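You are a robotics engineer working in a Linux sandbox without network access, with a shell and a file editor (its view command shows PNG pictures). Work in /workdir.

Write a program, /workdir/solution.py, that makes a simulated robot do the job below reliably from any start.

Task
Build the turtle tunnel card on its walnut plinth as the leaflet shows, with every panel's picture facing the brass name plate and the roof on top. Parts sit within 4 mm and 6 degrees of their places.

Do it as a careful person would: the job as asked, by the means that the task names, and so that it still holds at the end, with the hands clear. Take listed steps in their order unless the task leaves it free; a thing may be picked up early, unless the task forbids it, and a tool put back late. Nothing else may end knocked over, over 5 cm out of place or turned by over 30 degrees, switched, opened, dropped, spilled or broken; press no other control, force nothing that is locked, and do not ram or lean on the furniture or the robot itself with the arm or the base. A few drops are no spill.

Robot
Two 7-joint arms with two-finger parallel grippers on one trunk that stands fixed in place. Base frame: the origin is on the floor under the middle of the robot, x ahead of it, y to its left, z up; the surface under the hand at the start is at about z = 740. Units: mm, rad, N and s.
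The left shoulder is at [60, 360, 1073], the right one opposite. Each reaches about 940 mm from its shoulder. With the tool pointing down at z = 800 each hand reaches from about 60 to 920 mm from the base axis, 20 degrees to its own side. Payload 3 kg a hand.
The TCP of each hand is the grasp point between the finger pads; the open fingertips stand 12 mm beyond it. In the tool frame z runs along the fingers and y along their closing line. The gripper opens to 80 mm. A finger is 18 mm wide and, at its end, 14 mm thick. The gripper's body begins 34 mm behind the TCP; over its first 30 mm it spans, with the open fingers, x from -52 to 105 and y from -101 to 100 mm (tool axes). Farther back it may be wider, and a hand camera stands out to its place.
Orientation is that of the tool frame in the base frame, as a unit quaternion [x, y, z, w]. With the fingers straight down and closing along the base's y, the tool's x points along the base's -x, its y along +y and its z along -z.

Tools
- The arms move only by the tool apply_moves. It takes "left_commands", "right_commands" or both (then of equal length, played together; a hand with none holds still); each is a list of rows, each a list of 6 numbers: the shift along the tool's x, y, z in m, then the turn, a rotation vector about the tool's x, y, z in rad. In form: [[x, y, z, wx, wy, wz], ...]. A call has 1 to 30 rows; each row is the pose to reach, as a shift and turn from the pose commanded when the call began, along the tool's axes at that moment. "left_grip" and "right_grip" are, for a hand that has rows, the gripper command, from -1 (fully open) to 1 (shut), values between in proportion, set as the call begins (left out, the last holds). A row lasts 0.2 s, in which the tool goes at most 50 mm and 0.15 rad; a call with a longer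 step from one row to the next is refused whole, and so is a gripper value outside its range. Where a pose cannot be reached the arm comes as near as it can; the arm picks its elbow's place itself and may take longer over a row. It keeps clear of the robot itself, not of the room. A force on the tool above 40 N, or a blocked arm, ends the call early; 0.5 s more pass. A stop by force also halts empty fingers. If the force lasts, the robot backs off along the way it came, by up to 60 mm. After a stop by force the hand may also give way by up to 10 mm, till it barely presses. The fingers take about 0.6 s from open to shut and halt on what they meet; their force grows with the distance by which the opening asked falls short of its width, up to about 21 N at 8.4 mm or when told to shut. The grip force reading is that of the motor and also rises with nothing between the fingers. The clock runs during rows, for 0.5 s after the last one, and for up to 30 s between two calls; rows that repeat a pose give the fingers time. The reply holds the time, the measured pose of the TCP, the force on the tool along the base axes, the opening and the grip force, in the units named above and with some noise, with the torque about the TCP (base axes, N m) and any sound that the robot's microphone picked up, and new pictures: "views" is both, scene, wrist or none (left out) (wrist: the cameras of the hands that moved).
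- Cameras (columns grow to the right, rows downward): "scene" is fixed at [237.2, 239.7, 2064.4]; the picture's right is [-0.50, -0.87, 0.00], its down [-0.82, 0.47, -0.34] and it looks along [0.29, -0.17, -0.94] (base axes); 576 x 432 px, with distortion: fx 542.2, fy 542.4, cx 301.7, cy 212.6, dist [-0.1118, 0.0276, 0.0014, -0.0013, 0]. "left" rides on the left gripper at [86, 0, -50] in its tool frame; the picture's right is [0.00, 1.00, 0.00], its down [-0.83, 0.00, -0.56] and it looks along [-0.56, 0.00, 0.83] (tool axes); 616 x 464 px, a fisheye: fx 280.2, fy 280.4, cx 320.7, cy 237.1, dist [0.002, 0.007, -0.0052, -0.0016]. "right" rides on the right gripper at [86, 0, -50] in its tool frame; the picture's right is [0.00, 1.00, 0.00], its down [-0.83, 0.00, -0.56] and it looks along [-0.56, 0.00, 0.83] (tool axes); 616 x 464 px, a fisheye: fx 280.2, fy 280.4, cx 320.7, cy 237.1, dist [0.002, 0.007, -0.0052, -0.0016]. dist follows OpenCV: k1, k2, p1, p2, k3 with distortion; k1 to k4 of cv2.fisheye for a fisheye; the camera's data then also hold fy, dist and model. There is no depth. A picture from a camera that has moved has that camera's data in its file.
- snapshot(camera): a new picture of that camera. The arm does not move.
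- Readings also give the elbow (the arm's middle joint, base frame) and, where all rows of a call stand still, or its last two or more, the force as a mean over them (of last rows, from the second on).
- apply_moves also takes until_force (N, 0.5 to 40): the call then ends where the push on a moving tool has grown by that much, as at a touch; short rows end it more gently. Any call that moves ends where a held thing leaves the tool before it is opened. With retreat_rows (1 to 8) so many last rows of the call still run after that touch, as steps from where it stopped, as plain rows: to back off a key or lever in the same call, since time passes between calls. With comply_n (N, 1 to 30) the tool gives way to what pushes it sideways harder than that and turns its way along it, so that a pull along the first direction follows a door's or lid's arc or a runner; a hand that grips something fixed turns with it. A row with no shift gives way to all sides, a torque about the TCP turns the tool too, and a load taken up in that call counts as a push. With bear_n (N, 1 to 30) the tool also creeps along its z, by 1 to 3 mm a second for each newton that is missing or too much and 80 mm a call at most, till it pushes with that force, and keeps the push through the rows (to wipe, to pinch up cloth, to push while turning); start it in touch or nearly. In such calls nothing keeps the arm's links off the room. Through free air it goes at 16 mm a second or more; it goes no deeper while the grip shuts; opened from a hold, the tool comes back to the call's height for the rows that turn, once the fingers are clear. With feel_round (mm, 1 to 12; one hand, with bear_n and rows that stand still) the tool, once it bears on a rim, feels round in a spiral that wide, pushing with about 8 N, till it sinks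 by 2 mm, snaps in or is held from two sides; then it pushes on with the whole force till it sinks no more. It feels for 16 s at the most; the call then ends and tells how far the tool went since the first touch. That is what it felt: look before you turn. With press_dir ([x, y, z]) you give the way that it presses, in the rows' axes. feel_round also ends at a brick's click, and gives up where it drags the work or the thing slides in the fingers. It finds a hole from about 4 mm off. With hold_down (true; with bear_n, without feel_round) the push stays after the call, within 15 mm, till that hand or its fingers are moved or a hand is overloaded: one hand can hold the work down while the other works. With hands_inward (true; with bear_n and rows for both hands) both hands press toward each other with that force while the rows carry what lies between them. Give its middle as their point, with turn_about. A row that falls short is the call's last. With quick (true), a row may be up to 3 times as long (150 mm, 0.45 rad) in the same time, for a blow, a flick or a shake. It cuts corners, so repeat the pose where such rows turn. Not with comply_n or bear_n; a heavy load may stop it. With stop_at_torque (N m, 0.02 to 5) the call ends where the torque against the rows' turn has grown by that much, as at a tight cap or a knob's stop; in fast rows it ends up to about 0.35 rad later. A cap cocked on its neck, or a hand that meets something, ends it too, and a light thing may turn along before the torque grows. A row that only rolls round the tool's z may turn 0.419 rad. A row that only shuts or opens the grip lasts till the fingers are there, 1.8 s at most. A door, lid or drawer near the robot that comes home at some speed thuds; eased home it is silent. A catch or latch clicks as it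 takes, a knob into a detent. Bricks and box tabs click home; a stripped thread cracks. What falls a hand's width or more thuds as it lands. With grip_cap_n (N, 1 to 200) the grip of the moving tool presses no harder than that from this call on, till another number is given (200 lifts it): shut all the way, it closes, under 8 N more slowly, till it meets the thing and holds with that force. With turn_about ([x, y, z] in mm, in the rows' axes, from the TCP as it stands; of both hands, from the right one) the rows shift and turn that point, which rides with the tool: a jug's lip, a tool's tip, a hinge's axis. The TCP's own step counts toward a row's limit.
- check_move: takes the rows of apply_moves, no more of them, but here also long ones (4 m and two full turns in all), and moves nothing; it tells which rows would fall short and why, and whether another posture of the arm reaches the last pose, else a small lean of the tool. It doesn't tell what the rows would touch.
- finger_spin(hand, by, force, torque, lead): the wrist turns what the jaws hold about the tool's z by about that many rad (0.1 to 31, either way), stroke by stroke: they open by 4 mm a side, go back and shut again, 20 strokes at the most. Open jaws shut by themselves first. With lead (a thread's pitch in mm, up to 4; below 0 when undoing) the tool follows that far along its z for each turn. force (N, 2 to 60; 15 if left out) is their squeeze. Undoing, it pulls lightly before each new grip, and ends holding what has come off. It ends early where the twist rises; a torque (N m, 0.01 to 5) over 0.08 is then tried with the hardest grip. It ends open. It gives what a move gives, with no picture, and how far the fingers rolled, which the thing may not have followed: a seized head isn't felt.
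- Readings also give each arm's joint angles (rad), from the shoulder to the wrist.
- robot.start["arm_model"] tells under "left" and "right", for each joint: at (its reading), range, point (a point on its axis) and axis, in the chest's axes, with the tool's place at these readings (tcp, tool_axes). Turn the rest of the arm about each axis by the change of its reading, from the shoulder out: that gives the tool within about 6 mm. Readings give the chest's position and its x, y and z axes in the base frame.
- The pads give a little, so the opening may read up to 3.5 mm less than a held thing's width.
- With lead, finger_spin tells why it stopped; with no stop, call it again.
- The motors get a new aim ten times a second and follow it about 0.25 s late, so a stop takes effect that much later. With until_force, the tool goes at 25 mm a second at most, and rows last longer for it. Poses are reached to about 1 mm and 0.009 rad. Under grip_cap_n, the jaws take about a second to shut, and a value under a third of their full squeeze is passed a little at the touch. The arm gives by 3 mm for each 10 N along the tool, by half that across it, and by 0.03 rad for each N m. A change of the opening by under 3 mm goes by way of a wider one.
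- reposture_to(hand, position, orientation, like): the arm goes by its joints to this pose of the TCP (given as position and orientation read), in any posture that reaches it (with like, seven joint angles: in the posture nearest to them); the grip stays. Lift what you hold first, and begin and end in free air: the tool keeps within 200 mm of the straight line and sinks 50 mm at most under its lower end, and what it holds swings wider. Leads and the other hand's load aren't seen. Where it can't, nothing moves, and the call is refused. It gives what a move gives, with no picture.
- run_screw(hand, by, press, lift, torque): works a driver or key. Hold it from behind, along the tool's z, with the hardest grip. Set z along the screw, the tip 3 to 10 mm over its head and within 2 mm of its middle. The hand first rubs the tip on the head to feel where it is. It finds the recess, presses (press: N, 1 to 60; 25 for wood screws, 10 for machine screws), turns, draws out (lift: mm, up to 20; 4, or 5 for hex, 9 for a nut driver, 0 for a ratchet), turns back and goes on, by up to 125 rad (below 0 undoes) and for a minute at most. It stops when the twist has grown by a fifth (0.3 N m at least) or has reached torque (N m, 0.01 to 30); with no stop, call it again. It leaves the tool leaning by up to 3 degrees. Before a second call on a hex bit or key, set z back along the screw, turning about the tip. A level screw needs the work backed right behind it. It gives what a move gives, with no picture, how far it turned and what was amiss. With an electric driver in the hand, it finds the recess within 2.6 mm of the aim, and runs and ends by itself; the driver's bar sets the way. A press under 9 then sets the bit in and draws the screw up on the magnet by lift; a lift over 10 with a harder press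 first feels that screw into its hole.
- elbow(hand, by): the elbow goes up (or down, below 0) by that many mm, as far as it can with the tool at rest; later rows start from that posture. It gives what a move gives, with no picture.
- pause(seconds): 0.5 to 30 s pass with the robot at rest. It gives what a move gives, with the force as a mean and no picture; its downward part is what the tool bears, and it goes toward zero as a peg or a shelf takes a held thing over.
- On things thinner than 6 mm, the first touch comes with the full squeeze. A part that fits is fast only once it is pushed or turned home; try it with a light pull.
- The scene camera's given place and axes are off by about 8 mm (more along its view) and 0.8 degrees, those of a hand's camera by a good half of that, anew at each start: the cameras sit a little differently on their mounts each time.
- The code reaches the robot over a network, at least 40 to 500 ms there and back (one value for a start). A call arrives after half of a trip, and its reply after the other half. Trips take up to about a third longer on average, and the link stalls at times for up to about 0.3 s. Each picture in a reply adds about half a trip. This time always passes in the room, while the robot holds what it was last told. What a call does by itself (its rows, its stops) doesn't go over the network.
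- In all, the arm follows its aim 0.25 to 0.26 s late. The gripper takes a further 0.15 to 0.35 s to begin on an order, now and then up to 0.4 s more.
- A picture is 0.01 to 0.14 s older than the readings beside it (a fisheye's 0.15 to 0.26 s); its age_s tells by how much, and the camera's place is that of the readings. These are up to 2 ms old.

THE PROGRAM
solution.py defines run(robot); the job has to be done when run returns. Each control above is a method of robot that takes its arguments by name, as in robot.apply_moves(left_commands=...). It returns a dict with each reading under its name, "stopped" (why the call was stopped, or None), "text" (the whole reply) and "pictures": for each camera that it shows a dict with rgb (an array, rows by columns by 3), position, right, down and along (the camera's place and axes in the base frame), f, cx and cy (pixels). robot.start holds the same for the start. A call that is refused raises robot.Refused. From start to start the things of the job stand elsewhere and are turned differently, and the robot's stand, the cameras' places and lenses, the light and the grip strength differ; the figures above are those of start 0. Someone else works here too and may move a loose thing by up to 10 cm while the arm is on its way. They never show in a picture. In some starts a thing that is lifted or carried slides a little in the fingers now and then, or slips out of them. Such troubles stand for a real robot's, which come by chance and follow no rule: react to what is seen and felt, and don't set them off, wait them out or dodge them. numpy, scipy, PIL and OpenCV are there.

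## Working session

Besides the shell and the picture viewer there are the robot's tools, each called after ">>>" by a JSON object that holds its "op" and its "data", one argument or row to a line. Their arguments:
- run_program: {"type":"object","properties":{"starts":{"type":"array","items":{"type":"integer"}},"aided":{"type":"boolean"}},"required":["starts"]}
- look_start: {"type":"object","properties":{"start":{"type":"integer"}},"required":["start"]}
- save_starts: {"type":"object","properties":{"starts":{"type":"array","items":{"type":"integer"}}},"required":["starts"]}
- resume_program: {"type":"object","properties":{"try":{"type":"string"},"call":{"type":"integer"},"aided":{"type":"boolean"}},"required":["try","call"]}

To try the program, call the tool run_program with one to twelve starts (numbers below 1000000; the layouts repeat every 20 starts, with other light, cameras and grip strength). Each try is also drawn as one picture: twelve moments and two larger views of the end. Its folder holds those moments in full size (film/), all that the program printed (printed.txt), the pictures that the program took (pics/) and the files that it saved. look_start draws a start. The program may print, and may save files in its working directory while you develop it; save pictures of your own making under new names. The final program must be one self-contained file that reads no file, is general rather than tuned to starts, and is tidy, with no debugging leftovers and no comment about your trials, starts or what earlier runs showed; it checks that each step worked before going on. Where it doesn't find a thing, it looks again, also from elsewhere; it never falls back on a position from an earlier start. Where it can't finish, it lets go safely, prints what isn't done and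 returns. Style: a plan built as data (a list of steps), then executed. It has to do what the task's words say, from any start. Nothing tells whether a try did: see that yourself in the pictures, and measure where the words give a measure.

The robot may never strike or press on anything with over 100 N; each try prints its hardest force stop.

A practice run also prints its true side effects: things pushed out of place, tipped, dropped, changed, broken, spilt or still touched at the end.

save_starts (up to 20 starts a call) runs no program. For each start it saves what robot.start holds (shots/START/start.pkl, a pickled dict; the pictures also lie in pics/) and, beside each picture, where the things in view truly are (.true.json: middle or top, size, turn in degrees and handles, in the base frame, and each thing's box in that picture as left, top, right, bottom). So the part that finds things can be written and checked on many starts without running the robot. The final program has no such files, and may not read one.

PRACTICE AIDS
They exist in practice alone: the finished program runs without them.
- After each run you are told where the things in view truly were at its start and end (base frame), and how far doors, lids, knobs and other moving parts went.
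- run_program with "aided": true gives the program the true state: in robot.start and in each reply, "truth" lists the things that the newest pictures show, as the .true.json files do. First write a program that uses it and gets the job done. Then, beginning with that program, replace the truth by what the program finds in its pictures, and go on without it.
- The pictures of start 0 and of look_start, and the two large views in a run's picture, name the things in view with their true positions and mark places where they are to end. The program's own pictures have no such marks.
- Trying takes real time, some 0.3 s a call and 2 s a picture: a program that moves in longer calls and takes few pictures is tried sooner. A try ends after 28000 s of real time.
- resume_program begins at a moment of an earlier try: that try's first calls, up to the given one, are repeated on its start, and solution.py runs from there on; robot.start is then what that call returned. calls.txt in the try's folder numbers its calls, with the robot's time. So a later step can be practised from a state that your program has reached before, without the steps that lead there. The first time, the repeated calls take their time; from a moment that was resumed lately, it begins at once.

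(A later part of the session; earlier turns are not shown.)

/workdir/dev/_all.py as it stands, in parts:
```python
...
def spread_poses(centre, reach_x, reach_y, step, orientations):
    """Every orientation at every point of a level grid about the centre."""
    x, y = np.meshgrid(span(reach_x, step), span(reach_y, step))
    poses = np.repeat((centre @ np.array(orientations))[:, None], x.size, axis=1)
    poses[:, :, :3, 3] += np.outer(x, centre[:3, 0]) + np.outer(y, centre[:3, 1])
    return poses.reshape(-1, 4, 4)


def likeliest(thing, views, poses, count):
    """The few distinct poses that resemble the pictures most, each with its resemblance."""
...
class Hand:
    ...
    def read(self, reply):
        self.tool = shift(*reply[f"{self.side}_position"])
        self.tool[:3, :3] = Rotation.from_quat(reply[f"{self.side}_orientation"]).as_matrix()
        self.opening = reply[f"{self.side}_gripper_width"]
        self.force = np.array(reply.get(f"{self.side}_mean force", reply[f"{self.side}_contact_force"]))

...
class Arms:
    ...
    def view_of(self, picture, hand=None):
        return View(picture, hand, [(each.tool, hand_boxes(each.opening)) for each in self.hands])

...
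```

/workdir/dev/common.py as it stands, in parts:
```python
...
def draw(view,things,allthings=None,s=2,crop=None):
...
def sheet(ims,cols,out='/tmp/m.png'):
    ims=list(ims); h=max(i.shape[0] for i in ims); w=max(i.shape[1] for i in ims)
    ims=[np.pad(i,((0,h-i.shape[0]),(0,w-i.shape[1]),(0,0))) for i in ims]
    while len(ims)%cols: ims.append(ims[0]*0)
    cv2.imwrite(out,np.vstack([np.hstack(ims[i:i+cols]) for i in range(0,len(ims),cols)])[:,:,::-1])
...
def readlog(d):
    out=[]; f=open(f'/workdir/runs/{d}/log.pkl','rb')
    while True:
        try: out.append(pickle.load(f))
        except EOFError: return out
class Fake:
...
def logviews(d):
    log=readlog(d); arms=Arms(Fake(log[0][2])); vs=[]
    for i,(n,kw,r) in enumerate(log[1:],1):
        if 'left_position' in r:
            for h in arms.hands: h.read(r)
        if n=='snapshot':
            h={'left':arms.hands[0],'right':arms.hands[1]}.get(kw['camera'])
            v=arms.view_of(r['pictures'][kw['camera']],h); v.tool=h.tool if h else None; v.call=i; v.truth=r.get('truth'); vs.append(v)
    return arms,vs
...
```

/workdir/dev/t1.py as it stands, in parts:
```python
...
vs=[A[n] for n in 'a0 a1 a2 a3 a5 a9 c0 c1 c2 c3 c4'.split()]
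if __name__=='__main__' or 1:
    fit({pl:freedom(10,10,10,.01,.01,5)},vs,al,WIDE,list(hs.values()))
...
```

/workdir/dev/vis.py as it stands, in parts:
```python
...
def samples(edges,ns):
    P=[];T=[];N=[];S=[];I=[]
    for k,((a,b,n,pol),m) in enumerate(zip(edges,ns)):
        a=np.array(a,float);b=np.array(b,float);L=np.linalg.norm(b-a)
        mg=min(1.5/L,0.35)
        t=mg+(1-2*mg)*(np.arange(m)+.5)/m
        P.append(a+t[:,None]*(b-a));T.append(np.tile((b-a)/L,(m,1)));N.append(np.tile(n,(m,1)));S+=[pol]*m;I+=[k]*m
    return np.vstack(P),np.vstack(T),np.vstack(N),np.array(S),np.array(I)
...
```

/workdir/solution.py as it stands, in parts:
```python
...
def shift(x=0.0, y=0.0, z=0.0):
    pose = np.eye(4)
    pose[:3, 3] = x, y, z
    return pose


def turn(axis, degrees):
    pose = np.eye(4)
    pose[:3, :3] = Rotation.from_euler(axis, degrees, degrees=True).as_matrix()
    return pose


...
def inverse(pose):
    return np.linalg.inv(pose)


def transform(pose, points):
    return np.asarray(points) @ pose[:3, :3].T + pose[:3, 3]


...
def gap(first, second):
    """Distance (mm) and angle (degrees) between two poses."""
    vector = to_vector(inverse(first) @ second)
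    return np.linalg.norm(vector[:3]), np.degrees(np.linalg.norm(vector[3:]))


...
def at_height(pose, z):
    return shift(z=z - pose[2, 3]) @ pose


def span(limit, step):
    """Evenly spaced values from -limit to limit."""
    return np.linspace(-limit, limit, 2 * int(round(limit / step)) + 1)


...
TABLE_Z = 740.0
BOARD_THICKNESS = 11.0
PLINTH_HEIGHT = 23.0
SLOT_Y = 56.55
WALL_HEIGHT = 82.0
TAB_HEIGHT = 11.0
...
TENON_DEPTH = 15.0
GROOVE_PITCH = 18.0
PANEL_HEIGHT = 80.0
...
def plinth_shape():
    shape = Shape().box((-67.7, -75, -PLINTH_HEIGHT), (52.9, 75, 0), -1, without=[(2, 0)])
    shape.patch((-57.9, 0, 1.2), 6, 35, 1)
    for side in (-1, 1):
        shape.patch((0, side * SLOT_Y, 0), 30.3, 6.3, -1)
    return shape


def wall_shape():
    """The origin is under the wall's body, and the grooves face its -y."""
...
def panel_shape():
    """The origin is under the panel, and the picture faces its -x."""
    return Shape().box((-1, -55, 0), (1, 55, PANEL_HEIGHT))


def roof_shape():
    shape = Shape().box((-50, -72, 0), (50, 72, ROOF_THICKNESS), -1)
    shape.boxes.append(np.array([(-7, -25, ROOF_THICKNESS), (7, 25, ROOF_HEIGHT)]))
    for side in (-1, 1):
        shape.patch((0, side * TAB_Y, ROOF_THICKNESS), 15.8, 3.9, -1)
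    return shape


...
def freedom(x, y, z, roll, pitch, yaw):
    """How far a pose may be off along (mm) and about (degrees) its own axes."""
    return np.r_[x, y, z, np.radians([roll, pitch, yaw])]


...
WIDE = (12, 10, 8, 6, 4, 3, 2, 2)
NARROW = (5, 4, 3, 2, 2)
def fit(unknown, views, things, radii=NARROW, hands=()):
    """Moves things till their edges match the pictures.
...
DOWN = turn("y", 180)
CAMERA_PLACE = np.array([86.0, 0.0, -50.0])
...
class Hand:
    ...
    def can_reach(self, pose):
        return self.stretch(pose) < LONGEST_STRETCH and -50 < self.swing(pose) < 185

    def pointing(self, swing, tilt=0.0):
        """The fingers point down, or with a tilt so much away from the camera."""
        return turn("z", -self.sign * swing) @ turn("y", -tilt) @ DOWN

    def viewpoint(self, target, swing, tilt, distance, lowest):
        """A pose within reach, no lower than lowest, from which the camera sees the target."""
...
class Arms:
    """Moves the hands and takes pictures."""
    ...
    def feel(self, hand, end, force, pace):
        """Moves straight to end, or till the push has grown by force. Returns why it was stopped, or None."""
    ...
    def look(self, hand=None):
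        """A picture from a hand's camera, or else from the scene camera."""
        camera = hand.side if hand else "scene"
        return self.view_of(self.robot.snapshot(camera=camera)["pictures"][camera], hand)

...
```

View /tmp/m.png

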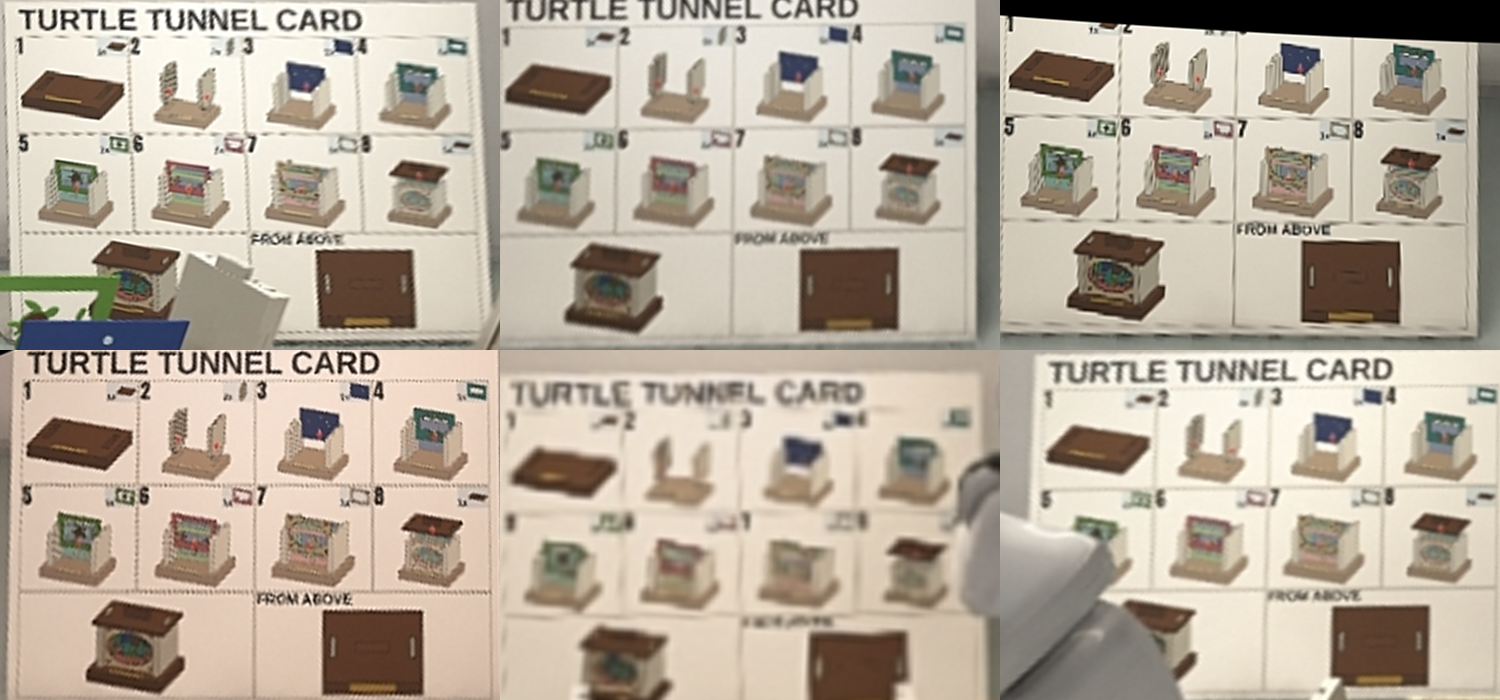

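```bash
cd /workdir && cat > src/f_plan.py <<'E'


# ------------------------------------------------------------------ the plan

@dataclass(frozen=True, eq=False)
class Kind:
    """How one kind of part stands before use, and how it is gripped and joined."""
    shape: Shape
    rest_height: float      # of its origin over the board
    stances: list           # the orientations that it may have there
    search_step: float
    slack: np.ndarray       # how far a fit may move it from a guess
    grips: list             # (tool pose in the part's frame, width), the best first
    play: float             # how much wider than the part the fingers open to take it
    entry: float            # height over its place at which it starts to engage
    symmetries: tuple = (np.eye(4),)


@dataclass(eq=False)
class Thing:
    name: str
    kind: Kind
    colour: tuple
    pose: np.ndarray = None

    @property
    def shape(self):
        return self.kind.shape


@dataclass(frozen=True, eq=False)
class Step:
    """Puts one part in its place, which is given in the plinth's frame."""
    name: str
    kind: Kind
    colour: tuple
    place: np.ndarray
    rests_on_walls: bool = True


def both_ways(grips, width):
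    return [(grip @ turn("z", half), width) for grip in grips for half in (0, 180)]


ACROSS = turn("z", 90) @ DOWN
PLINTH = Kind(plinth_shape(), PLINTH_HEIGHT, [turn("z", yaw) for yaw in span(45, 5)], 5.0,
              freedom(10, 10, 10, 0.01, 0.01, 5), [], 0, 0)
WALL = Kind(wall_shape(), TENON_DEPTH, [turn("z", 0), turn("z", 180)], 2.5, freedom(4, 4, 1, 1, 1, 4),
            both_ways([shift(z=WALL_HEIGHT - 12) @ turn("y", -lean) @ DOWN for lean in (0, 10)], 12), 24, TENON_DEPTH)
PANEL = Kind(panel_shape(), 0, [turn("y", lean) for lean in (-4, 0, 4)], 3.0, freedom(4, 4, 0.2, 0.1, 3, 3),
             both_ways([shift(0, side * offset, PANEL_HEIGHT - 6) @ turn("x", -side * lean) @ ACROSS
                        for offset, lean in ((0, 0), (0, 8), (12, 14), (25, 20), (30, 25)) for side in (1, -1)], 2),
             22, WALL_HEIGHT)
ROOF = Kind(roof_shape(), -4, [turn("z", yaw) for yaw in range(0, 180, 6)], 6.0, freedom(6, 6, 5, 6, 6, 5),
            both_ways([shift(z=20.5) @ ACROSS], 13) + both_ways([shift(z=20.5) @ DOWN], 48), 26, TAB_HEIGHT,
            (turn("z", 0), turn("z", 180)))
WALNUT, IVORY = (118, 84, 66), (175, 163, 140)

PLAN = [
    Step("left wall", WALL, IVORY, shift(y=SLOT_Y), rests_on_walls=False),
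    Step("right wall", WALL, IVORY, shift(y=-SLOT_Y) @ turn("z", 180), rests_on_walls=False),
    Step("blue bubble panel", PANEL, (46, 61, 99), shift(x=2 * GROOVE_PITCH)),
    Step("teal wave panel", PANEL, (54, 112, 105), shift(x=GROOVE_PITCH)),
    Step("green turtle panel", PANEL, (83, 117, 54), shift(x=0)),
    Step("pink coral panel", PANEL, (159, 92, 94), shift(x=-GROOVE_PITCH)),
    Step("cream window panel", PANEL, (154, 142, 110), shift(x=-2 * GROOVE_PITCH)),
    Step("roof", ROOF, WALNUT, shift(z=WALL_HEIGHT)),
]
E
cat > src/g_builder.py <<'E'


# ------------------------------------------------------------------ building

SURE = 0.6
LOOK_HEIGHT = 135.0
TRAVEL_HEIGHT = 200.0
GRIPPER_BODY = np.array([(-52, -101, -260), (105, 101, -34)], float)
STANDING = freedom(1, 1, 0.3, 0.3, 0.3, 0.5)
IN_FINGERS = freedom(6, 0.4, 6, 0.6, 6, 0.6)


class Trouble(Exception):
    """A step did not go as it should."""


class Builder:
    def __init__(self, robot):
        self.arms = Arms(robot)
        self.hands = self.arms.hands
        self.plinth = Thing("plinth", PLINTH, WALNUT)
        self.parts = {step: Thing(step.name, step.kind, step.colour) for step in PLAN}
        self.things = [self.plinth, *self.parts.values()]
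        self.built = []

    # ---- getting about

    def level(self, height):
        return self.plinth.pose[2, 3] + height

    def move(self, paths, **options):
        stopped = self.arms.move(paths, **options)
        if stopped:
            raise Trouble(f"a move was stopped: {stopped}")

    def route(self, hand, end, height):
        """Waypoints to end by way of the given height over the plinth."""
        start, z = hand.aim, self.level(height)
        first, last = (at_height(pose, max(z, pose[2, 3])) for pose in (start, end))
        waypoints = [first, last, end]
        if abs(hand.swing(start) - hand.swing(end)) > 120:
            middle = shift(*(first + last)[:3, 3] / 2) @ hand.pointing((hand.swing(start) + hand.swing(end)) / 2)
            waypoints.insert(1, middle)
        return [pose for before, pose in zip([start] + waypoints, waypoints) if max(gap(before, pose)) > 0.01] or [end]

    def go(self, hand, end, height=LOOK_HEIGHT, **options):
        self.move({hand: self.route(hand, end, height)}, **options)

    def rest_pose(self, hand):
        return shift(480, self.plinth.pose[1, 3] + hand.sign * 370, self.level(245)) @ DOWN

    def look_from(self, hand, target, swing, tilt, distance):
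        self.go(hand, hand.viewpoint(target, swing, tilt, distance, self.level(LOOK_HEIGHT)))
        return self.arms.look(hand)

    # ---- finding things

    def survey(self):
        self.move({hand: [shift(540, hand.sign * 230, TABLE_Z + 310) @ DOWN] for hand in self.hands})
        views = [self.arms.look(hand) for hand in self.hands]
        poses = spread_poses(shift(660, 0, TABLE_Z + BOARD_THICKNESS + PLINTH_HEIGHT), 240, 400, 5, PLINTH.stances)
        results = []
        for view in views:
            guesses = [pose for pose, _ in likeliest(self.plinth, [view], poses, 3)]
            results.append((settle(self.plinth, guesses, PLINTH.slack, [view], self.things), self.plinth.pose))
        backing, self.plinth.pose = max(results, key=lambda result: result[0])
        if backing < SURE:
            raise Trouble("the plinth is not to be seen")
        close, wide, centre = [], list(views), self.plinth.pose[:3, 3]
        for hand in self.hands:
            other = self.arms.other(hand)
            self.go(other, self.rest_pose(other))
            offsets = []
            for swing, tilt in ((-35, 0), (30, 28), (60, -15), (125, 0)):
                close.append(self.look_from(hand, centre, swing, tilt, 200))
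                offsets.append(close[-1].given[:3, 3] - transform(hand.tool, CAMERA_PLACE))
            hand.camera_offset = np.mean(offsets, axis=0)
            for swing, tilt, distance in ((40, 0, 300), (0, 15, 260)):
                wide.append(self.look_from(hand, centre + (0, hand.sign * 230, 0), swing, tilt, distance))
        fit({self.plinth: PLINTH.slack}, close, self.things, (24, 20, 16, 14) + WIDE, self.hands)
        fit({self.plinth: PLINTH.slack}, close + wide, self.things, NARROW, self.hands)
        for step, part in self.parts.items():
            if step.kind is WALL:
                self.search(part, views + close[0:2] + close[4:6], shift(y=200 * np.sign(step.place[1, 3])), 130, 130)
            elif step.kind is PANEL:
                self.search(part, wide, shift(), 150, 330)
            else:
                self.search(part, wide, shift(x=-80), 220, 450)

    def search(self, part, views, centre, reach_x, reach_y):
        kind = part.kind
        centre = self.plinth.pose @ centre @ shift(z=kind.rest_height - PLINTH_HEIGHT)
        poses = spread_poses(centre, reach_x, reach_y, kind.search_step, kind.stances)
        for thing in self.things:
            if thing is not part and thing.pose is not None:
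                low, high = thing.shape.boxes[0]
                local = transform(inverse(thing.pose), poses[:, :3, 3])
                poses = poses[np.any((local < low - 15)[:, :2] | (local > high + 15)[:, :2], axis=1)]
        guesses = [pose for pose, _ in likeliest(part, views, poses, 3)]
        if settle(part, guesses, kind.slack, views, self.things) < SURE:
            part.pose = None

    def place_of(self, step):
        """Where the step's part belongs, going by the walls as they stand once they are in."""
        if not step.rests_on_walls:
            return self.plinth.pose @ step.place
        x = step.place[0, 3]
        left, right = (transform(inverse(self.plinth.pose) @ self.parts[wall].pose, (side * x, 0, WALL_HEIGHT))
                       for wall, side in zip(PLAN, (1, -1)))
        middle, across = (left + right) / 2, left - right
        yaw = np.degrees(np.arctan2(-across[0], across[1]))
        return self.plinth.pose @ shift(middle[0], middle[1], step.place[2, 3]) @ turn("z", yaw)

    # ---- taking a part

    def is_clear(self, tool, part):
        """Tells whether the gripper's body keeps off everything else at this pose."""
        low, high = GRIPPER_BODY
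        for thing in self.things:
            if thing is not part and thing.pose is not None:
                points = transform(inverse(tool) @ thing.pose, thing.shape.samples[:, :3])
                if np.any(np.all((points > low - 3) & (points < high + 3), axis=1)):
                    return False
        return True

    def choose_grip(self, step):
        """(hand, grip, width, symmetry) that serves both where the part is and at its place."""
        part, place = self.parts[step], self.place_of(step)
        side = np.sign(transform(inverse(self.plinth.pose), part.pose[:3, 3])[1])
        for hand in sorted(self.hands, key=lambda hand: -side * hand.sign):
            for (grip, width), symmetry in product(step.kind.grips, step.kind.symmetries):
                ends = part.pose @ grip, place @ symmetry @ grip
                if all(hand.can_reach(end) and hand.can_reach(at_height(end, self.level(TRAVEL_HEIGHT)))
                       and self.is_clear(end, part) for end in ends) and hand.swing(ends[1]) < 135:
                    return hand, grip, width, symmetry
        raise Trouble("no grip reaches both the part and its place")

    def watch_pose(self, hand):
        return hand.viewpoint(transform(self.plinth.pose, (0, 0, 60)), 40, 30, 245, self.level(110))

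    def take(self, step):
        part = self.parts[step]
        hand, grip, width, symmetry = self.choose_grip(step)
        other = self.arms.other(hand)
        self.go(other, self.watch_pose(other), openings={other: 10})
        middle = transform(part.pose, part.shape.boxes[0].mean(axis=0))
        views = [self.look_from(hand, middle, 35, 10, 200)]
        self.go(hand, at_height(part.pose @ grip, self.level(LOOK_HEIGHT)), openings={hand: width + step.kind.play})
        views.append(self.arms.look(hand))
        if settle(part, [part.pose], step.kind.slack * (0.5, 0.5, 1, 1, 0.5, 0.5), views, self.things, NARROW) < SURE:
            raise Trouble("the part is not where it was")
        tool = part.pose @ grip
        self.move({hand: [part.pose @ shift(z=35) @ grip]})
        if self.arms.feel(hand, tool, 6, 4):
            raise Trouble("the fingers met something on the way to the part")
        self.arms.grip(hand, 0)
        if not -3.5 < hand.opening - width < 2:
            raise Trouble("the fingers did not close on the part")
        hand.held = part, inverse(grip)
        self.move({hand: [part.pose @ shift(z=25) @ grip]}, pace=8)
        return hand, symmetry

    # ---- joining a part

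    def standing(self):
        return [self.plinth] + [self.parts[step] for step in self.built if step.kind is WALL]

    def measure_held(self, hand, radii):
        part, hold = hand.held
        part.pose = hand.tool @ hold
        views = [self.arms.look(each) for each in self.hands]
        axes = np.abs(hold[:3, :3].T)
        fit({thing: STANDING for thing in self.standing()}, views, self.things, NARROW[2:])
        backing = settle(part, [part.pose], np.r_[axes @ IN_FINGERS[:3], axes @ IN_FINGERS[3:]], views, self.things, radii)
        if backing < 0.4:
            raise Trouble("the part is not in the fingers")
        hand.held = part, inverse(hand.tool) @ part.pose

    def join(self, step, hand, symmetry):
        def tool_over(height):
            return self.place_of(step) @ shift(z=height) @ symmetry @ inverse(hand.held[1])

        entry = step.kind.entry
        self.go(hand, tool_over(max(entry + 30, 0)), TRAVEL_HEIGHT, pace=30)
        self.measure_held(hand, WIDE)
        self.move({hand: [tool_over(entry + 4)]}, pace=10)
        self.measure_held(hand, NARROW)
        self.move({hand: [tool_over(entry + 3)]})
        for height, force, pace in ((entry - 7, 8, 1.5), (min(entry - 8, 8), 8, 5), (-2, 4, 1.5)):
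            if self.arms.feel(hand, tool_over(height), force, pace):
                break
        left = (inverse(tool_over(0)) @ hand.tool)[2, 3]
        if abs(left) > 3:
            raise Trouble(f"the part stopped {abs(left):.0f} mm short of its place")
        part = hand.held[0]
        part.pose = self.place_of(step) @ symmetry
        self.arms.grip(hand, hand.opening + 5)
        hand.held = None
        self.move({hand: [shift(z=30) @ hand.aim]}, pace=8)
        self.move({hand: [at_height(hand.aim, self.level(LOOK_HEIGHT + 20))]}, openings={hand: 40})
        views = [self.arms.look(each) for each in self.hands]
        backing = settle(part, [part.pose], freedom(1, 1, 1, 1, 1, 1), views, self.things, NARROW)
        distance, angle = gap(part.pose, self.plinth.pose @ step.place @ symmetry)
        if backing < 0.4 or distance > 3 or angle > 4:
            raise Trouble("the part is not in its place")

    def build(self):
        self.survey()
        for step in PLAN:
            self.join(step, *self.take(step))
            self.built.append(step)
        self.move({hand: self.route(hand, self.rest_pose(hand), TRAVEL_HEIGHT) for hand in self.hands})


def run(robot):
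    builder = Builder(robot)
    try:
        builder.build()
    except Trouble as trouble:
        print("Not done:", trouble)
E
cat > dev/rec.py <<'E'


# ---- development recorder
import pickle as _pk, time as _tm, os as _os
_B=[None]; _R=[None]
def _pv(T): return np.r_[T[:3,3],Rotation.from_matrix(T[:3,:3]).as_euler('xyz',degrees=True)]
def _rel(t):
    if t.pose is None: return None
    p=_B[0].plinth
    return _pv(t.pose if t is p else inverse(p.pose)@t.pose)
class _Rec:
    def __init__(s,robot):
        s._r=robot; s.start=robot.start; s.Refused=robot.Refused; s._f=open('log.pkl','wb'); _pk.dump(('start',{},robot.start),s._f); s.last=robot.start; s.n=0; s.t=0
    def __getattr__(s,name):
        def call(**kw):
            r=getattr(s._r,name)(**kw); s.n+=1
            b=_B[0]
            r['_state']=dict(things={t.name:t.pose for t in b.things},hands=[(h.mount_error,h.camera_offset,h.aim) for h in b.hands]) if b else None
            _pk.dump((name,kw,r),s._f); s._f.flush(); s.last=r; s.t=r.get('t',s.t)
            sd='left' if 'left_commands' in kw else 'right'
            if 'until_force' in kw or (r.get('stopped')) or (sd+'_grip' in kw and len(kw.get(sd+'_commands',[]))==3):
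                print(f'   [{s.n} t={s.t}] {sd} at',np.array(r[sd+'_position']),'F',np.array(r[sd+'_contact_force']),'w',r[sd+'_gripper_width'],'STOP '+r['stopped'][:90] if r.get('stopped') else '')
            for l in r.get('text','').split('\n'):
                if any(w in l for w in ('sound','heard','thud','click')): print(f'   [{s.n}] SOUND:',l)
            return r
        return call
_settle=settle
def settle(thing,guesses,*a,**k):
    b=_settle(thing,guesses,*a,**k)
    print(f'   [{_R[0].n}] settle {thing.name[:10]:10s}',_rel(thing),f'sup {b:.2f}','moved',np.array(gap(guesses[0],thing.pose)))
    return b
_binit=Builder.__init__
def _init(s,robot): _binit(s,robot); _B[0]=s
Builder.__init__=_init
_cg=Builder.choose_grip
def _choose(s,step,*a,**k):
    r=_cg(s,step,*a,**k); print(f'== {step.name} [{_R[0].n} t={_R[0].t} cpu={_tm.process_time():.0f}]',r[0].side,_pv(r[1])); return r
Builder.choose_grip=_choose
_tinit=Trouble.__init__
def _ti(s,*a): print(f'   [{_R[0].n}] TROUBLE',*a); Exception.__init__(s,*a)
Trouble.__init__=_ti
_run=run
def run(robot):
    np.set_printoptions(suppress=True,linewidth=170,precision=2)
    _R[0]=_Rec(robot)
    return _run(_R[0])
E
cat src/*.py dev/rec.py > solution.py; python3 -c "import solution"
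```

```text
(no output)
```

>>> {"op": "run_program", "data": {
  "starts": [0],
  "aided": true
}}

```text
start 0: the program ran to its end; ended at 258 s after 134 calls; force stops 0; side effects: none; picture: runs/008_start0/film.png
truly, at the start (base frame, mm): grooved side wall middle [672.0, 154.0, 805.0], turned -90.0 degrees; grooved side wall middle [672.0, -94.0, 805.0], turned 90.0 degrees; cream window panel middle [720.0, -202.0, 791.0], turned -90.0 degrees; pink coral panel middle [539.0, 262.0, 791.0], turned -90.0 degrees; green turtle panel middle [720.0, 262.0, 791.0], turned -90.0 degrees; teal wave panel middle [650.0, -202.0, 791.0], turned -90.0 degrees; blue bubble panel middle [630.0, 262.0, 791.0], turned -90.0 degrees; walnut roof middle [519.0, -270.0, 764.0], turned -101.0 degrees; walnut plinth middle [629.0, 30.0, 763.0], turned -90.0 degrees; tunnel card board middle [627.0, 30.0, 752.0], turned -90.0 degrees; tunnel card leaflet middle [892.0, 30.0, 873.0], turned -90.0 degrees
truly, at the end (base frame, mm): grooved side wall middle [637.0, 87.0, 813.0], turned -90.0 degrees; grooved side wall middle [637.0, -26.0, 813.0], turned 90.0 degrees; cream window panel middle [720.0, -202.0, 791.0], turned -90.0 degrees; pink coral panel middle [539.0, 262.0, 791.0], turned -90.0 degrees; green turtle panel middle [718.0, 262.0, 791.0], turned -90.0 degrees; teal wave panel middle [655.0, 31.0, 815.0], turned -90.0 degrees; blue bubble panel middle [673.0, 30.0, 815.0], turned -90.0 degrees; walnut roof middle [519.0, -270.0, 764.0], turned -101.0 degrees; walnut plinth middle [629.0, 30.0, 763.0], turned -90.0 degrees; tunnel card board middle [627.0, 30.0, 752.0], turned -90.0 degrees; tunnel card leaflet middle [892.0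, 30.0, 873.0], turned -90.0 degrees
0.3 -0.6  0.3] w 23.8 
   [85 t=172.2] left at [627.8 261.8 823.5] F [-1.   0.4 -0.7] w 1.9 
   [89] settle blue bubbl [ 35.55   1.97 111.74  -0.2    0.05  -0.26] sup 1.00 moved [0.88 0.19]
   [92] settle blue bubbl [36.02  0.49 86.58 -0.27 -0.08 -0.23] sup 0.95 moved [0.26 0.08]
   [94 t=186.1] left at [673.4  29.  922.5] F [-0.4 -0.1  0. ] w 1.9 
   [95 t=190.2] left at [672.4  29.4 855.2] F [0.8 0.  0.5] w 1.9 
   [96 t=192.6] left at [672.8  29.3 847.7] F [ 0.5  0.9 -0.3] w 1.9 STOP stopped in row 8 (left hand): the force on the tool changed by as much as was asked; the c
   [97 t=194.3] left at [672.8  29.3 847.8] F [ 0.1 -0.6  0.5] w 7.8 
   [101] settle blue bubbl [35.63  0.48 -0.27 -0.12 -0.24 -0.  ] sup 0.99 moved [0.33 0.28]
== teal wave panel [101 t=197.8 cpu=45] right [  0.   0.  74. 180.   0. -90.]
   [106] settle teal wave  [  15.31 -231.22  -22.8    -0.2    -3.96   -0.13] sup 0.92 moved [1.84 2.65]
   [108 t=211.9] right at [ 647.5 -201.1  823.3] F [0.  0.3 0.2] w 23.6 
   [109 t=213.6] right at [ 647.5 -201.1  823.3] F [ 0.3 -0.5 -0.2] w 2.0 
   [113] settle teal wave  [ 18.19  -0.01 112.63   0.83  -0.09  -0.16] sup 1.00 moved [0.79 0.48]
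   [116] settle teal wave  [18.23 -0.57 86.29 -0.46 -0.25 -0.1 ] sup 0.95 moved [0.34 0.51]
   [118 t=227.5] right at [655.   31.1 921.2] F [ 1.2 -0.3  0.6] w 2.0 
   [119 t=231.7] right at [654.8  31.4 854.2] F [-1.   0.1  0.6] w 2.0 
   [120 t=233.9] right at [655.   31.4 849.1] F [ 0.5  0.3 -0.6] w 2.0 STOP stopped in row 8 (right hand): the force on the tool changed by as much as was asked; the 
   [121 t=235.5] right at [654.8  31.4 849.4] F [-1.  -0.5  0.7] w 7.6 
   [125] settle teal wave  [17.74 -0.34  1.36 -0.31  0.16  0.02] sup 0.96 moved [1.41 0.37]
== green turtle panel [125 t=238.9 cpu=46] left [  0.   0.  74. 180.   0.  90.]
   [130] settle green turt [ 85.24 231.58 -23.97  -0.06  -3.81   0.21] sup 0.86 moved [0.85 1.21]
   [132 t=253.4] left at [718.5 262.6 823.6] F [ 0.  -1.1  0.1] w 24.2 
   [133 t=255.1] left at [718.5 262.4 823.7] F [ 0.1  0.6 -0.1] w 2.0 
   [134 t=257.5] left at [717.1 262.3 847.9] F [-0.4  0.   0.6] w 0.0 STOP stopped in row 6 (left hand): the held thing left the tool; the commanded pose is now the 
   [134] TROUBLE a move was stopped: stopped in row 6 (left hand): the held thing left the tool; the commanded pose is now the measured one
Not done: a move was stopped: stopped in row 6 (left hand): the held thing left the tool; the commanded pose is now the measured one
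```

```bash
cd /workdir && head -50 runs/008_start0/printed.txt; cat > dev/show.py <<'E'
from common import *
def load(d):
    log=readlog(d); arms=Arms(Fake(log[0][2])); vs={}
    kinds={s.name:s for s in PLAN}
    for i,(n,kw,r) in enumerate(log[1:],1):
        if 'left_position' in r:
            for h in arms.hands: h.read(r)
        if n=='snapshot':
            h={'left':arms.hands[0],'right':arms.hands[1]}.get(kw['camera'])
            v=arms.view_of(r['pictures'][kw['camera']],h); v.tool=h.tool if h else None; v.call=i; v.truth=r.get('truth'); vs[i]=v
            v.tools=[x.tool for x in arms.hands]
    st=log[-1][2]['_state']
    for h,x in zip(arms.hands,st['hands']): h.mount_error,h.camera_offset=x[:2]
    def things(i):
        st=log[min(i,len(log)-1)][2]['_state']['things']
        return [Thing(n,PLINTH,WALNUT,p) if n=='plinth' else Thing(n,kinds[n].kind,kinds[n].colour,p) for n,p in st.items()]
    return log,arms,vs,things
if __name__=='__main__':
    log,arms,vs,things=load(sys.argv[1]); ims=[]
    plain='-p' in sys.argv
    for a in [a for a in sys.argv[2:] if a!='-p']:
        i=int(a); 
        if i not in vs: print('no view',i,sorted(vs)); continue
        j=i
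        while j in vs: j+=1
        th=things(j)
        im=np.ascontiguousarray(draw(vs[i],[] if plain else th,th,s=1 if len(sys.argv)>7 else 2)); cv2.putText(im,a,(5,20),0,.7,(255,255,0),2); ims.append(im)
    sheet(ims,3 if len(sys.argv)>7 else 2)
E
cd dev; python3 -c "
from common import *
log=readlog('008_start0'); print(log[-1][2]['text']); print(log[96][2]['text'])"; python3 show.py 008_start0 88 89 91 92
```

```text
   [3] settle plinth     [632.36  29.7  770.86   0.     0.    -0.5 ] sup 1.00 moved [6.7 0.5]
   [3] settle plinth     [632.37  30.96 772.87   0.     0.     0.17] sup 0.96 moved [4.95 0.17]
   [29] settle left wall  [ 35.1  124.02  -7.24   0.1   -0.24  -0.23] sup 0.91 moved [ 11.54 179.77]
   [29] settle right wall [  35.09 -123.88   -7.56   -0.14    0.01 -179.88] sup 0.86 moved [1.2  0.18]
   [29] settle blue bubbl [ -3.85 231.64 -24.33   0.    -4.17  -0.14] sup 0.96 moved [1.71 0.23]
   [29] settle teal wave  [  16.98 -231.78  -23.49    0.01   -6.4    -0.31] sup 0.88 moved [2.19 2.42]
   [29] settle green turt [ 86.27 231.76 -24.24  -0.04  -4.75  -0.06] sup 0.98 moved [1.62 0.76]
   [29] settle pink coral [-93.9  231.69 -24.01  -0.03  -5.5    0.39] sup 0.80 moved [1.52 1.55]
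   [29] settle cream wind [  84.04 -232.03  -23.52   -0.     -1.63   -0.19] sup 0.89 moved [9.11 5.63]
   [29] settle roof       [-117.78 -299.76  -23.53   -0.18   -0.03  168.98] sup 0.82 moved [4.07 1.  ]
== left wall [29 t=52.1 cpu=41] left [  0.   0.  70. 180.   0. 180.]
   [34] settle left wall  [ 34.57 123.69  -7.16  -0.07  -0.01  -0.06] sup 0.95 moved [0.63 0.33]
   [36 t=95.4] left at [671.8 154.2 837.1] F [0.3 0.  0.4] w 36.3 
   [37 t=97.1] left at [671.8 154.2 837.1] F [ 0.4 -0.1  0.1] w 11.8 
   [41] settle left wall  [-0.21 56.6  44.7  -0.1  -0.25 -0.02] sup 0.89 moved [1.02 0.28]
   [44] settle left wall  [-0.06 56.55 18.78 -0.03 -0.3   0.06] sup 0.92 moved [0.25 0.1 ]
   [46 t=110.4] left at [637.2  87.1 852.1] F [-0.3  0.  -1.3] w 11.8 
   [47 t=111.8] left at [637.3  86.9 850.8] F [ 0.8  0.  -0.1] w 11.8 
   [48 t=113.9] left at [637.3  86.5 845.5] F [-0.9  0.3  0.2] w 11.8 STOP stopped in row 7 (left hand): the force on the tool changed by as much as was asked; the c
   [49 t=115.7] left at [637.3  86.6 845.5] F [ 0.8 -0.3 -0.4] w 16.8 
   [53] settle left wall  [ 0.25 56.46  0.51 -0.02 -0.18 -0.02] sup 0.96 moved [0.57 0.18]
== right wall [53 t=119.2 cpu=43] right [  0.   0.  70. 180.   0.   0.]
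   [58] settle right wall [  34.38 -123.66   -6.91   -0.05    0.28  179.92] sup 0.94 moved [1.01 0.13]
   [60 t=132.1] right at [671.4 -94.1 836.3] F [ 0.9 -0.7 -0.1] w 36.3 
   [61 t=133.9] right at [671.5 -94.  836.3] F [-0.7  0.2  0.8] w 12.0 
   [65] settle right wall [   0.1   -56.51   44.46    0.      0.21 -179.98] sup 0.87 moved [1.18 0.3 ]
   [68] settle right wall [   0.94  -56.78   18.69   -0.09    0.35 -179.98] sup 0.85 moved [0.26 0.1 ]
   [70 t=147.4] right at [636.8 -25.6 852.8] F [ 1.4 -0.5 -0.2] w 12.0 
   [71 t=148.7] right at [636.6 -25.7 851.3] F [ 0.7 -0.3 -1.2] w 12.0 
   [72 t=150.9] right at [636.8 -26.  844.6] F [0.  0.4 0.4] w 12.0 STOP stopped in row 7 (right hand): the force on the tool changed by as much as was asked; the 
   [73 t=152.7] right at [636.8 -26.  844.5] F [-0.4  0.2 -0.1] w 16.9 
   [77] settle right wall [   0.43  -56.35    0.07   -0.21    0.6  -179.82] sup 0.97 moved [0.47 0.66]
== blue bubble panel [77 t=156.3 cpu=44] left [  0.   0.  74. 180.   0.  90.]
   [82] settle blue bubbl [ -4.21 231.27 -24.5   -0.03  -4.16   0.41] sup 0.80 moved [0.34 0.59]
   [84 t=170.4] left at [628.  261.8 823.5] F [-0.3 -0.6  0.3] w 23.8 
   [85 t=172.2] left at [627.8 261.8 823.5] F [-1.   0.4 -0.7] w 1.9 
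   [89] settle blue bubbl [ 35.55   1.97 111.74  -0.2    0.05  -0.26] sup 1.00 moved [0.88 0.19]
   [92] settle blue bubbl [36.02  0.49 86.58 -0.27 -0.08 -0.23] sup 0.95 moved [0.26 0.08]
   [94 t=186.1] left at [673.4  29.  922.5] F [-0.4 -0.1  0. ] w 1.9 
   [95 t=190.2] left at [672.4  29.4 855.2] F [0.8 0.  0.5] w 1.9 
   [96 t=192.6] left at [672.8  29.3 847.7] F [ 0.5  0.9 -0.3] w 1.9 STOP stopped in row 8 (left hand): the force on the tool changed by as much as was asked; the c
   [97 t=194.3] left at [672.8  29.3 847.8] F [ 0.1 -0.6  0.5] w 7.8 
   [101] settle blue bubbl [35.63  0.48 -0.27 -0.12 -0.24 -0.  ] sup 0.99 moved [0.33 0.28]
== teal wave panel [101 t=197.8 cpu=45] right [  0.   0.  74. 180.   0. -90.]
   [106] settle teal wave  [  15.31 -231.22  -22.8    -0.2    -3.96   -0.13] sup 0.92 moved [1.84 2.65]
   [108 t=211.9] right at [ 647.5 -201.1  823.3] F [0.  0.3 0.2] w 23.6 
   [109 t=213.6] right at [ 647.5 -201.1  823.3] F [ 0.3 -0.5 -0.2] w 2.0 
   [113] settle teal wave  [ 18.19  -0.01 112.63   0.83  -0.09  -0.16] sup 1.00 moved [0.79 0.48]
   [116] settle teal wave  [18.23 -0.57 86.29 -0.46 -0.25 -0.1 ] sup 0.95 moved [0.34 0.51]
   [118 t=227.5] right at [655.   31.1 921.2] F [ 1.2 -0.3  0.6] w 2.0 
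t: 257.5
left_position: [717.1, 262.3, 847.9]
left_orientation: [0.705, 0.708, 0.022, 0.02]
left_contact_force: [-0.4, 0.0, 0.6]
left_wrist_torque: [0.0, 0.01, -0.01]
left_gripper_width: 0.0
left_grip_force: 15.4
left_joint angles: [-0.504, 0.789, 0.738, 1.768, -0.726, 0.812, -0.986]
left_elbow: [322.7, 441.1, 1251.1]
right_position: [544.8, -47.8, 939.5]
right_orientation: [-0.33, 0.907, 0.088, 0.245]
right_contact_force: [0.6, 0.4, 0.0]
right_wrist_torque: [0.0, 0.0, 0.01]
right_gripper_width: 9.3
right_grip_force: 0.0
right_joint angles: [-0.199, 0.251, 0.667, 2.414, -0.613, 0.024, 0.321]
right_elbow: [209.6, -337.9, 1363.3]
left joints allow a turn about the tool's z of: [2.793, -4.014]
chest position: [-0.1, 0.1, 1073.1]
chest axes: [[1.0, 0.0, 0.0], [0.0, 1.0, 0.0], [0.0, 0.0, 1.0]]
stopped in row 6 (left hand): the held thing left the tool; the commanded pose is now the measured one
t: 192.6
left_position: [672.8, 29.3, 847.7]
left_orientation: [0.706, 0.708, -0.001, -0.004]
left_contact_force: [0.5, 0.9, -0.3]
left_wrist_torque: [-0.06, -0.01, 0.0]
left_gripper_width: 1.9
left_grip_force: 21.0
left_joint angles: [-0.087, 0.901, 0.738, 1.55, -0.695, 0.976, -0.702]
left_elbow: [346.1, 330.4, 1220.0]
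right_position: [544.3, -46.7, 940.7]
right_orientation: [-0.33, 0.908, 0.089, 0.242]
right_contact_force: [0.6, 0.1, 0.0]
right_wrist_torque: [-0.01, 0.0, -0.04]
right_gripper_width: 9.7
right_grip_force: 0.0
right_joint angles: [-0.188, 0.243, 0.668, 2.419, -0.538, 0.031, 0.264]
right_elbow: [206.6, -337.8, 1362.1]
left joints allow a turn about the tool's z of: [3.142, -2.269]
chest position: [-0.1, 0.1, 1073.1]
chest axes: [[1.0, 0.0, 0.0], [0.0, 1.0, 0.0], [0.0, 0.0, 1.0]]
stopped in row 8 (left hand): the force on the tool changed by as much as was asked; the commanded pose now lies on the row's line, as far along as the tool got
```

View /tmp/m.png

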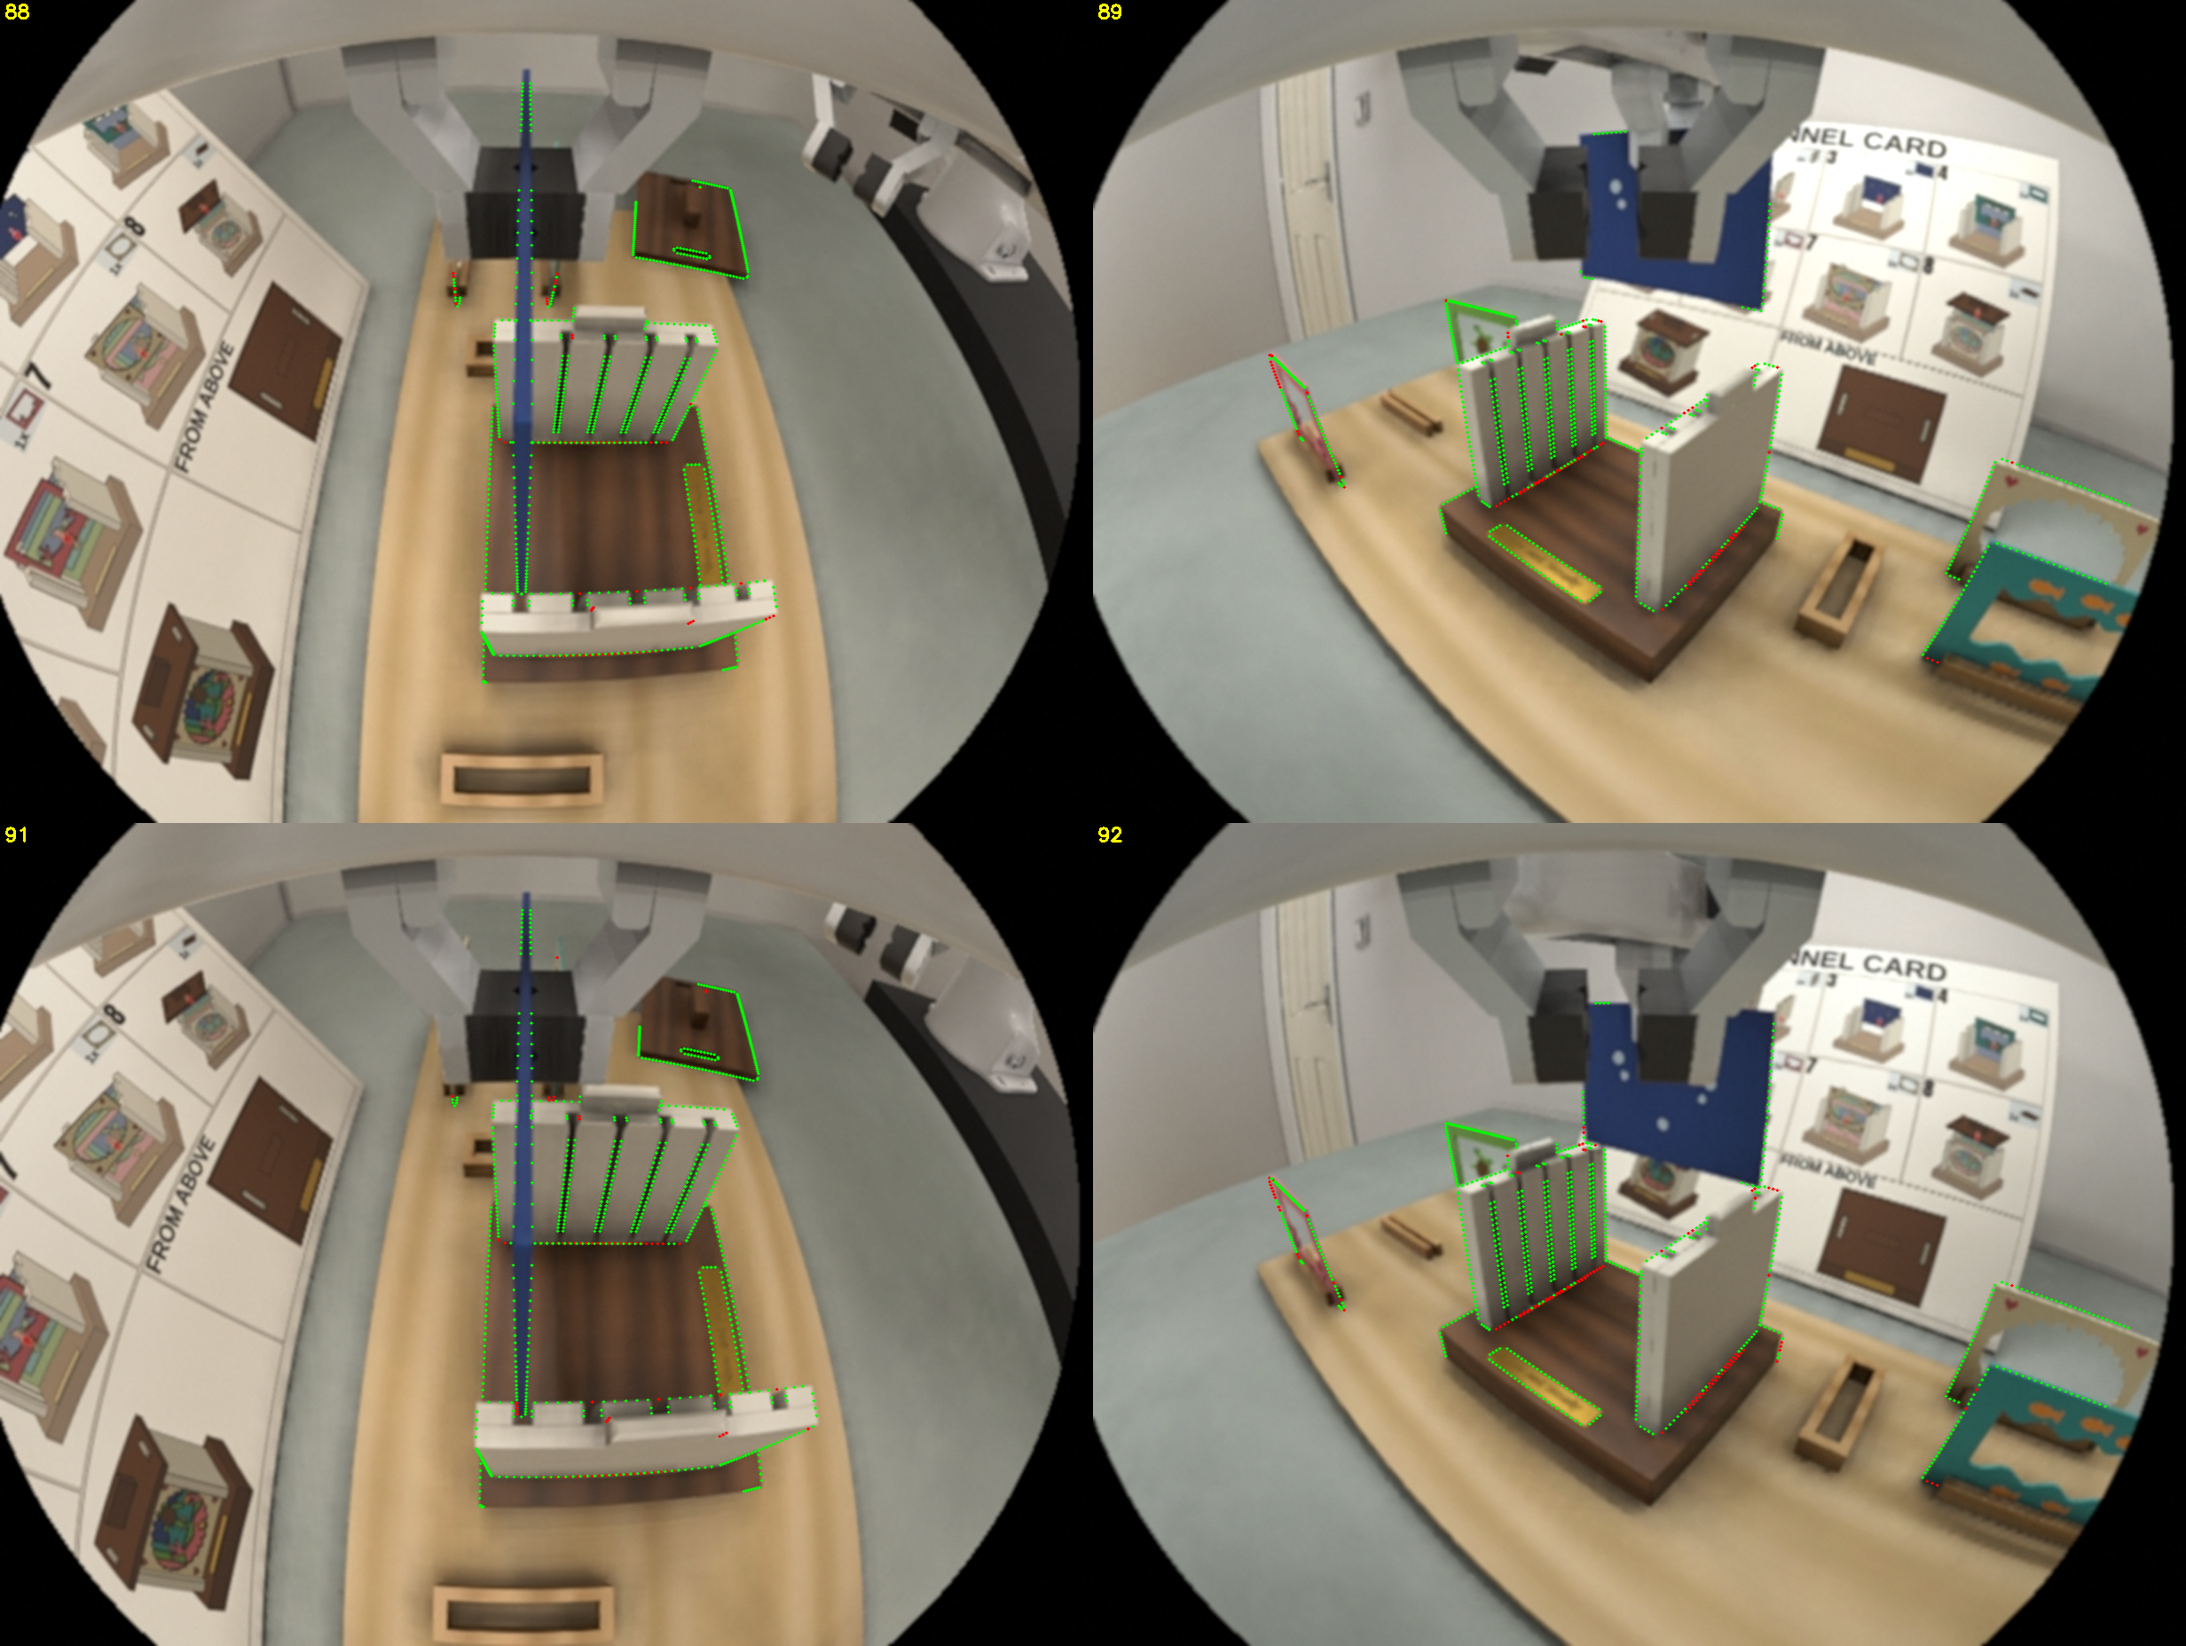

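```bash
cd /workdir && python3 - <<'E'
import re
p='src/g_builder.py'; s=open(p).read()
s=s.replace('''        for step in PLAN:
            self.join(step, *self.take(step))
            self.built.append(step)
''','''        for step in PLAN:
            part = self.parts[step]
            for attempt in range(3):
                before = part.pose
                try:
                    self.join(step, *self.take(step))
                    break
                except Trouble:
                    part.pose = before
                    for hand in self.hands:
                        if hand.held:
                            self.arms.grip(hand, hand.opening + 10)
                        hand.held = None
                        self.arms.move({hand: [at_height(hand.aim, self.level(TRAVEL_HEIGHT))]})
                    self.arms.look()
            else:
                raise Trouble(step.name)
            self.built.append(step)
''')
s=s.replace("hand.viewpoint(transform(self.plinth.pose, (0, 0, 60)), 40, 30, 245, self.level(110))","hand.viewpoint(transform(self.plinth.pose, (0, 0, 85)), 40, 38, 235, self.level(110))")
s=s.replace("openings={other: 10}","openings={other: 80}")
open(p,'w').write(s)
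p='src/f_plan.py'; s=open(p).read()
for a in ('2 * GROOVE_PITCH','GROOVE_PITCH','0','-GROOVE_PITCH','-2 * GROOVE_PITCH'):
    s=s.replace(f'shift(x={a}))',f'shift({a}, 0, 1))')
open(p,'w').write(s)
E
cat src/*.py dev/rec.py > solution.py; python3 -c "import solution"
```

```text
(no output)
```

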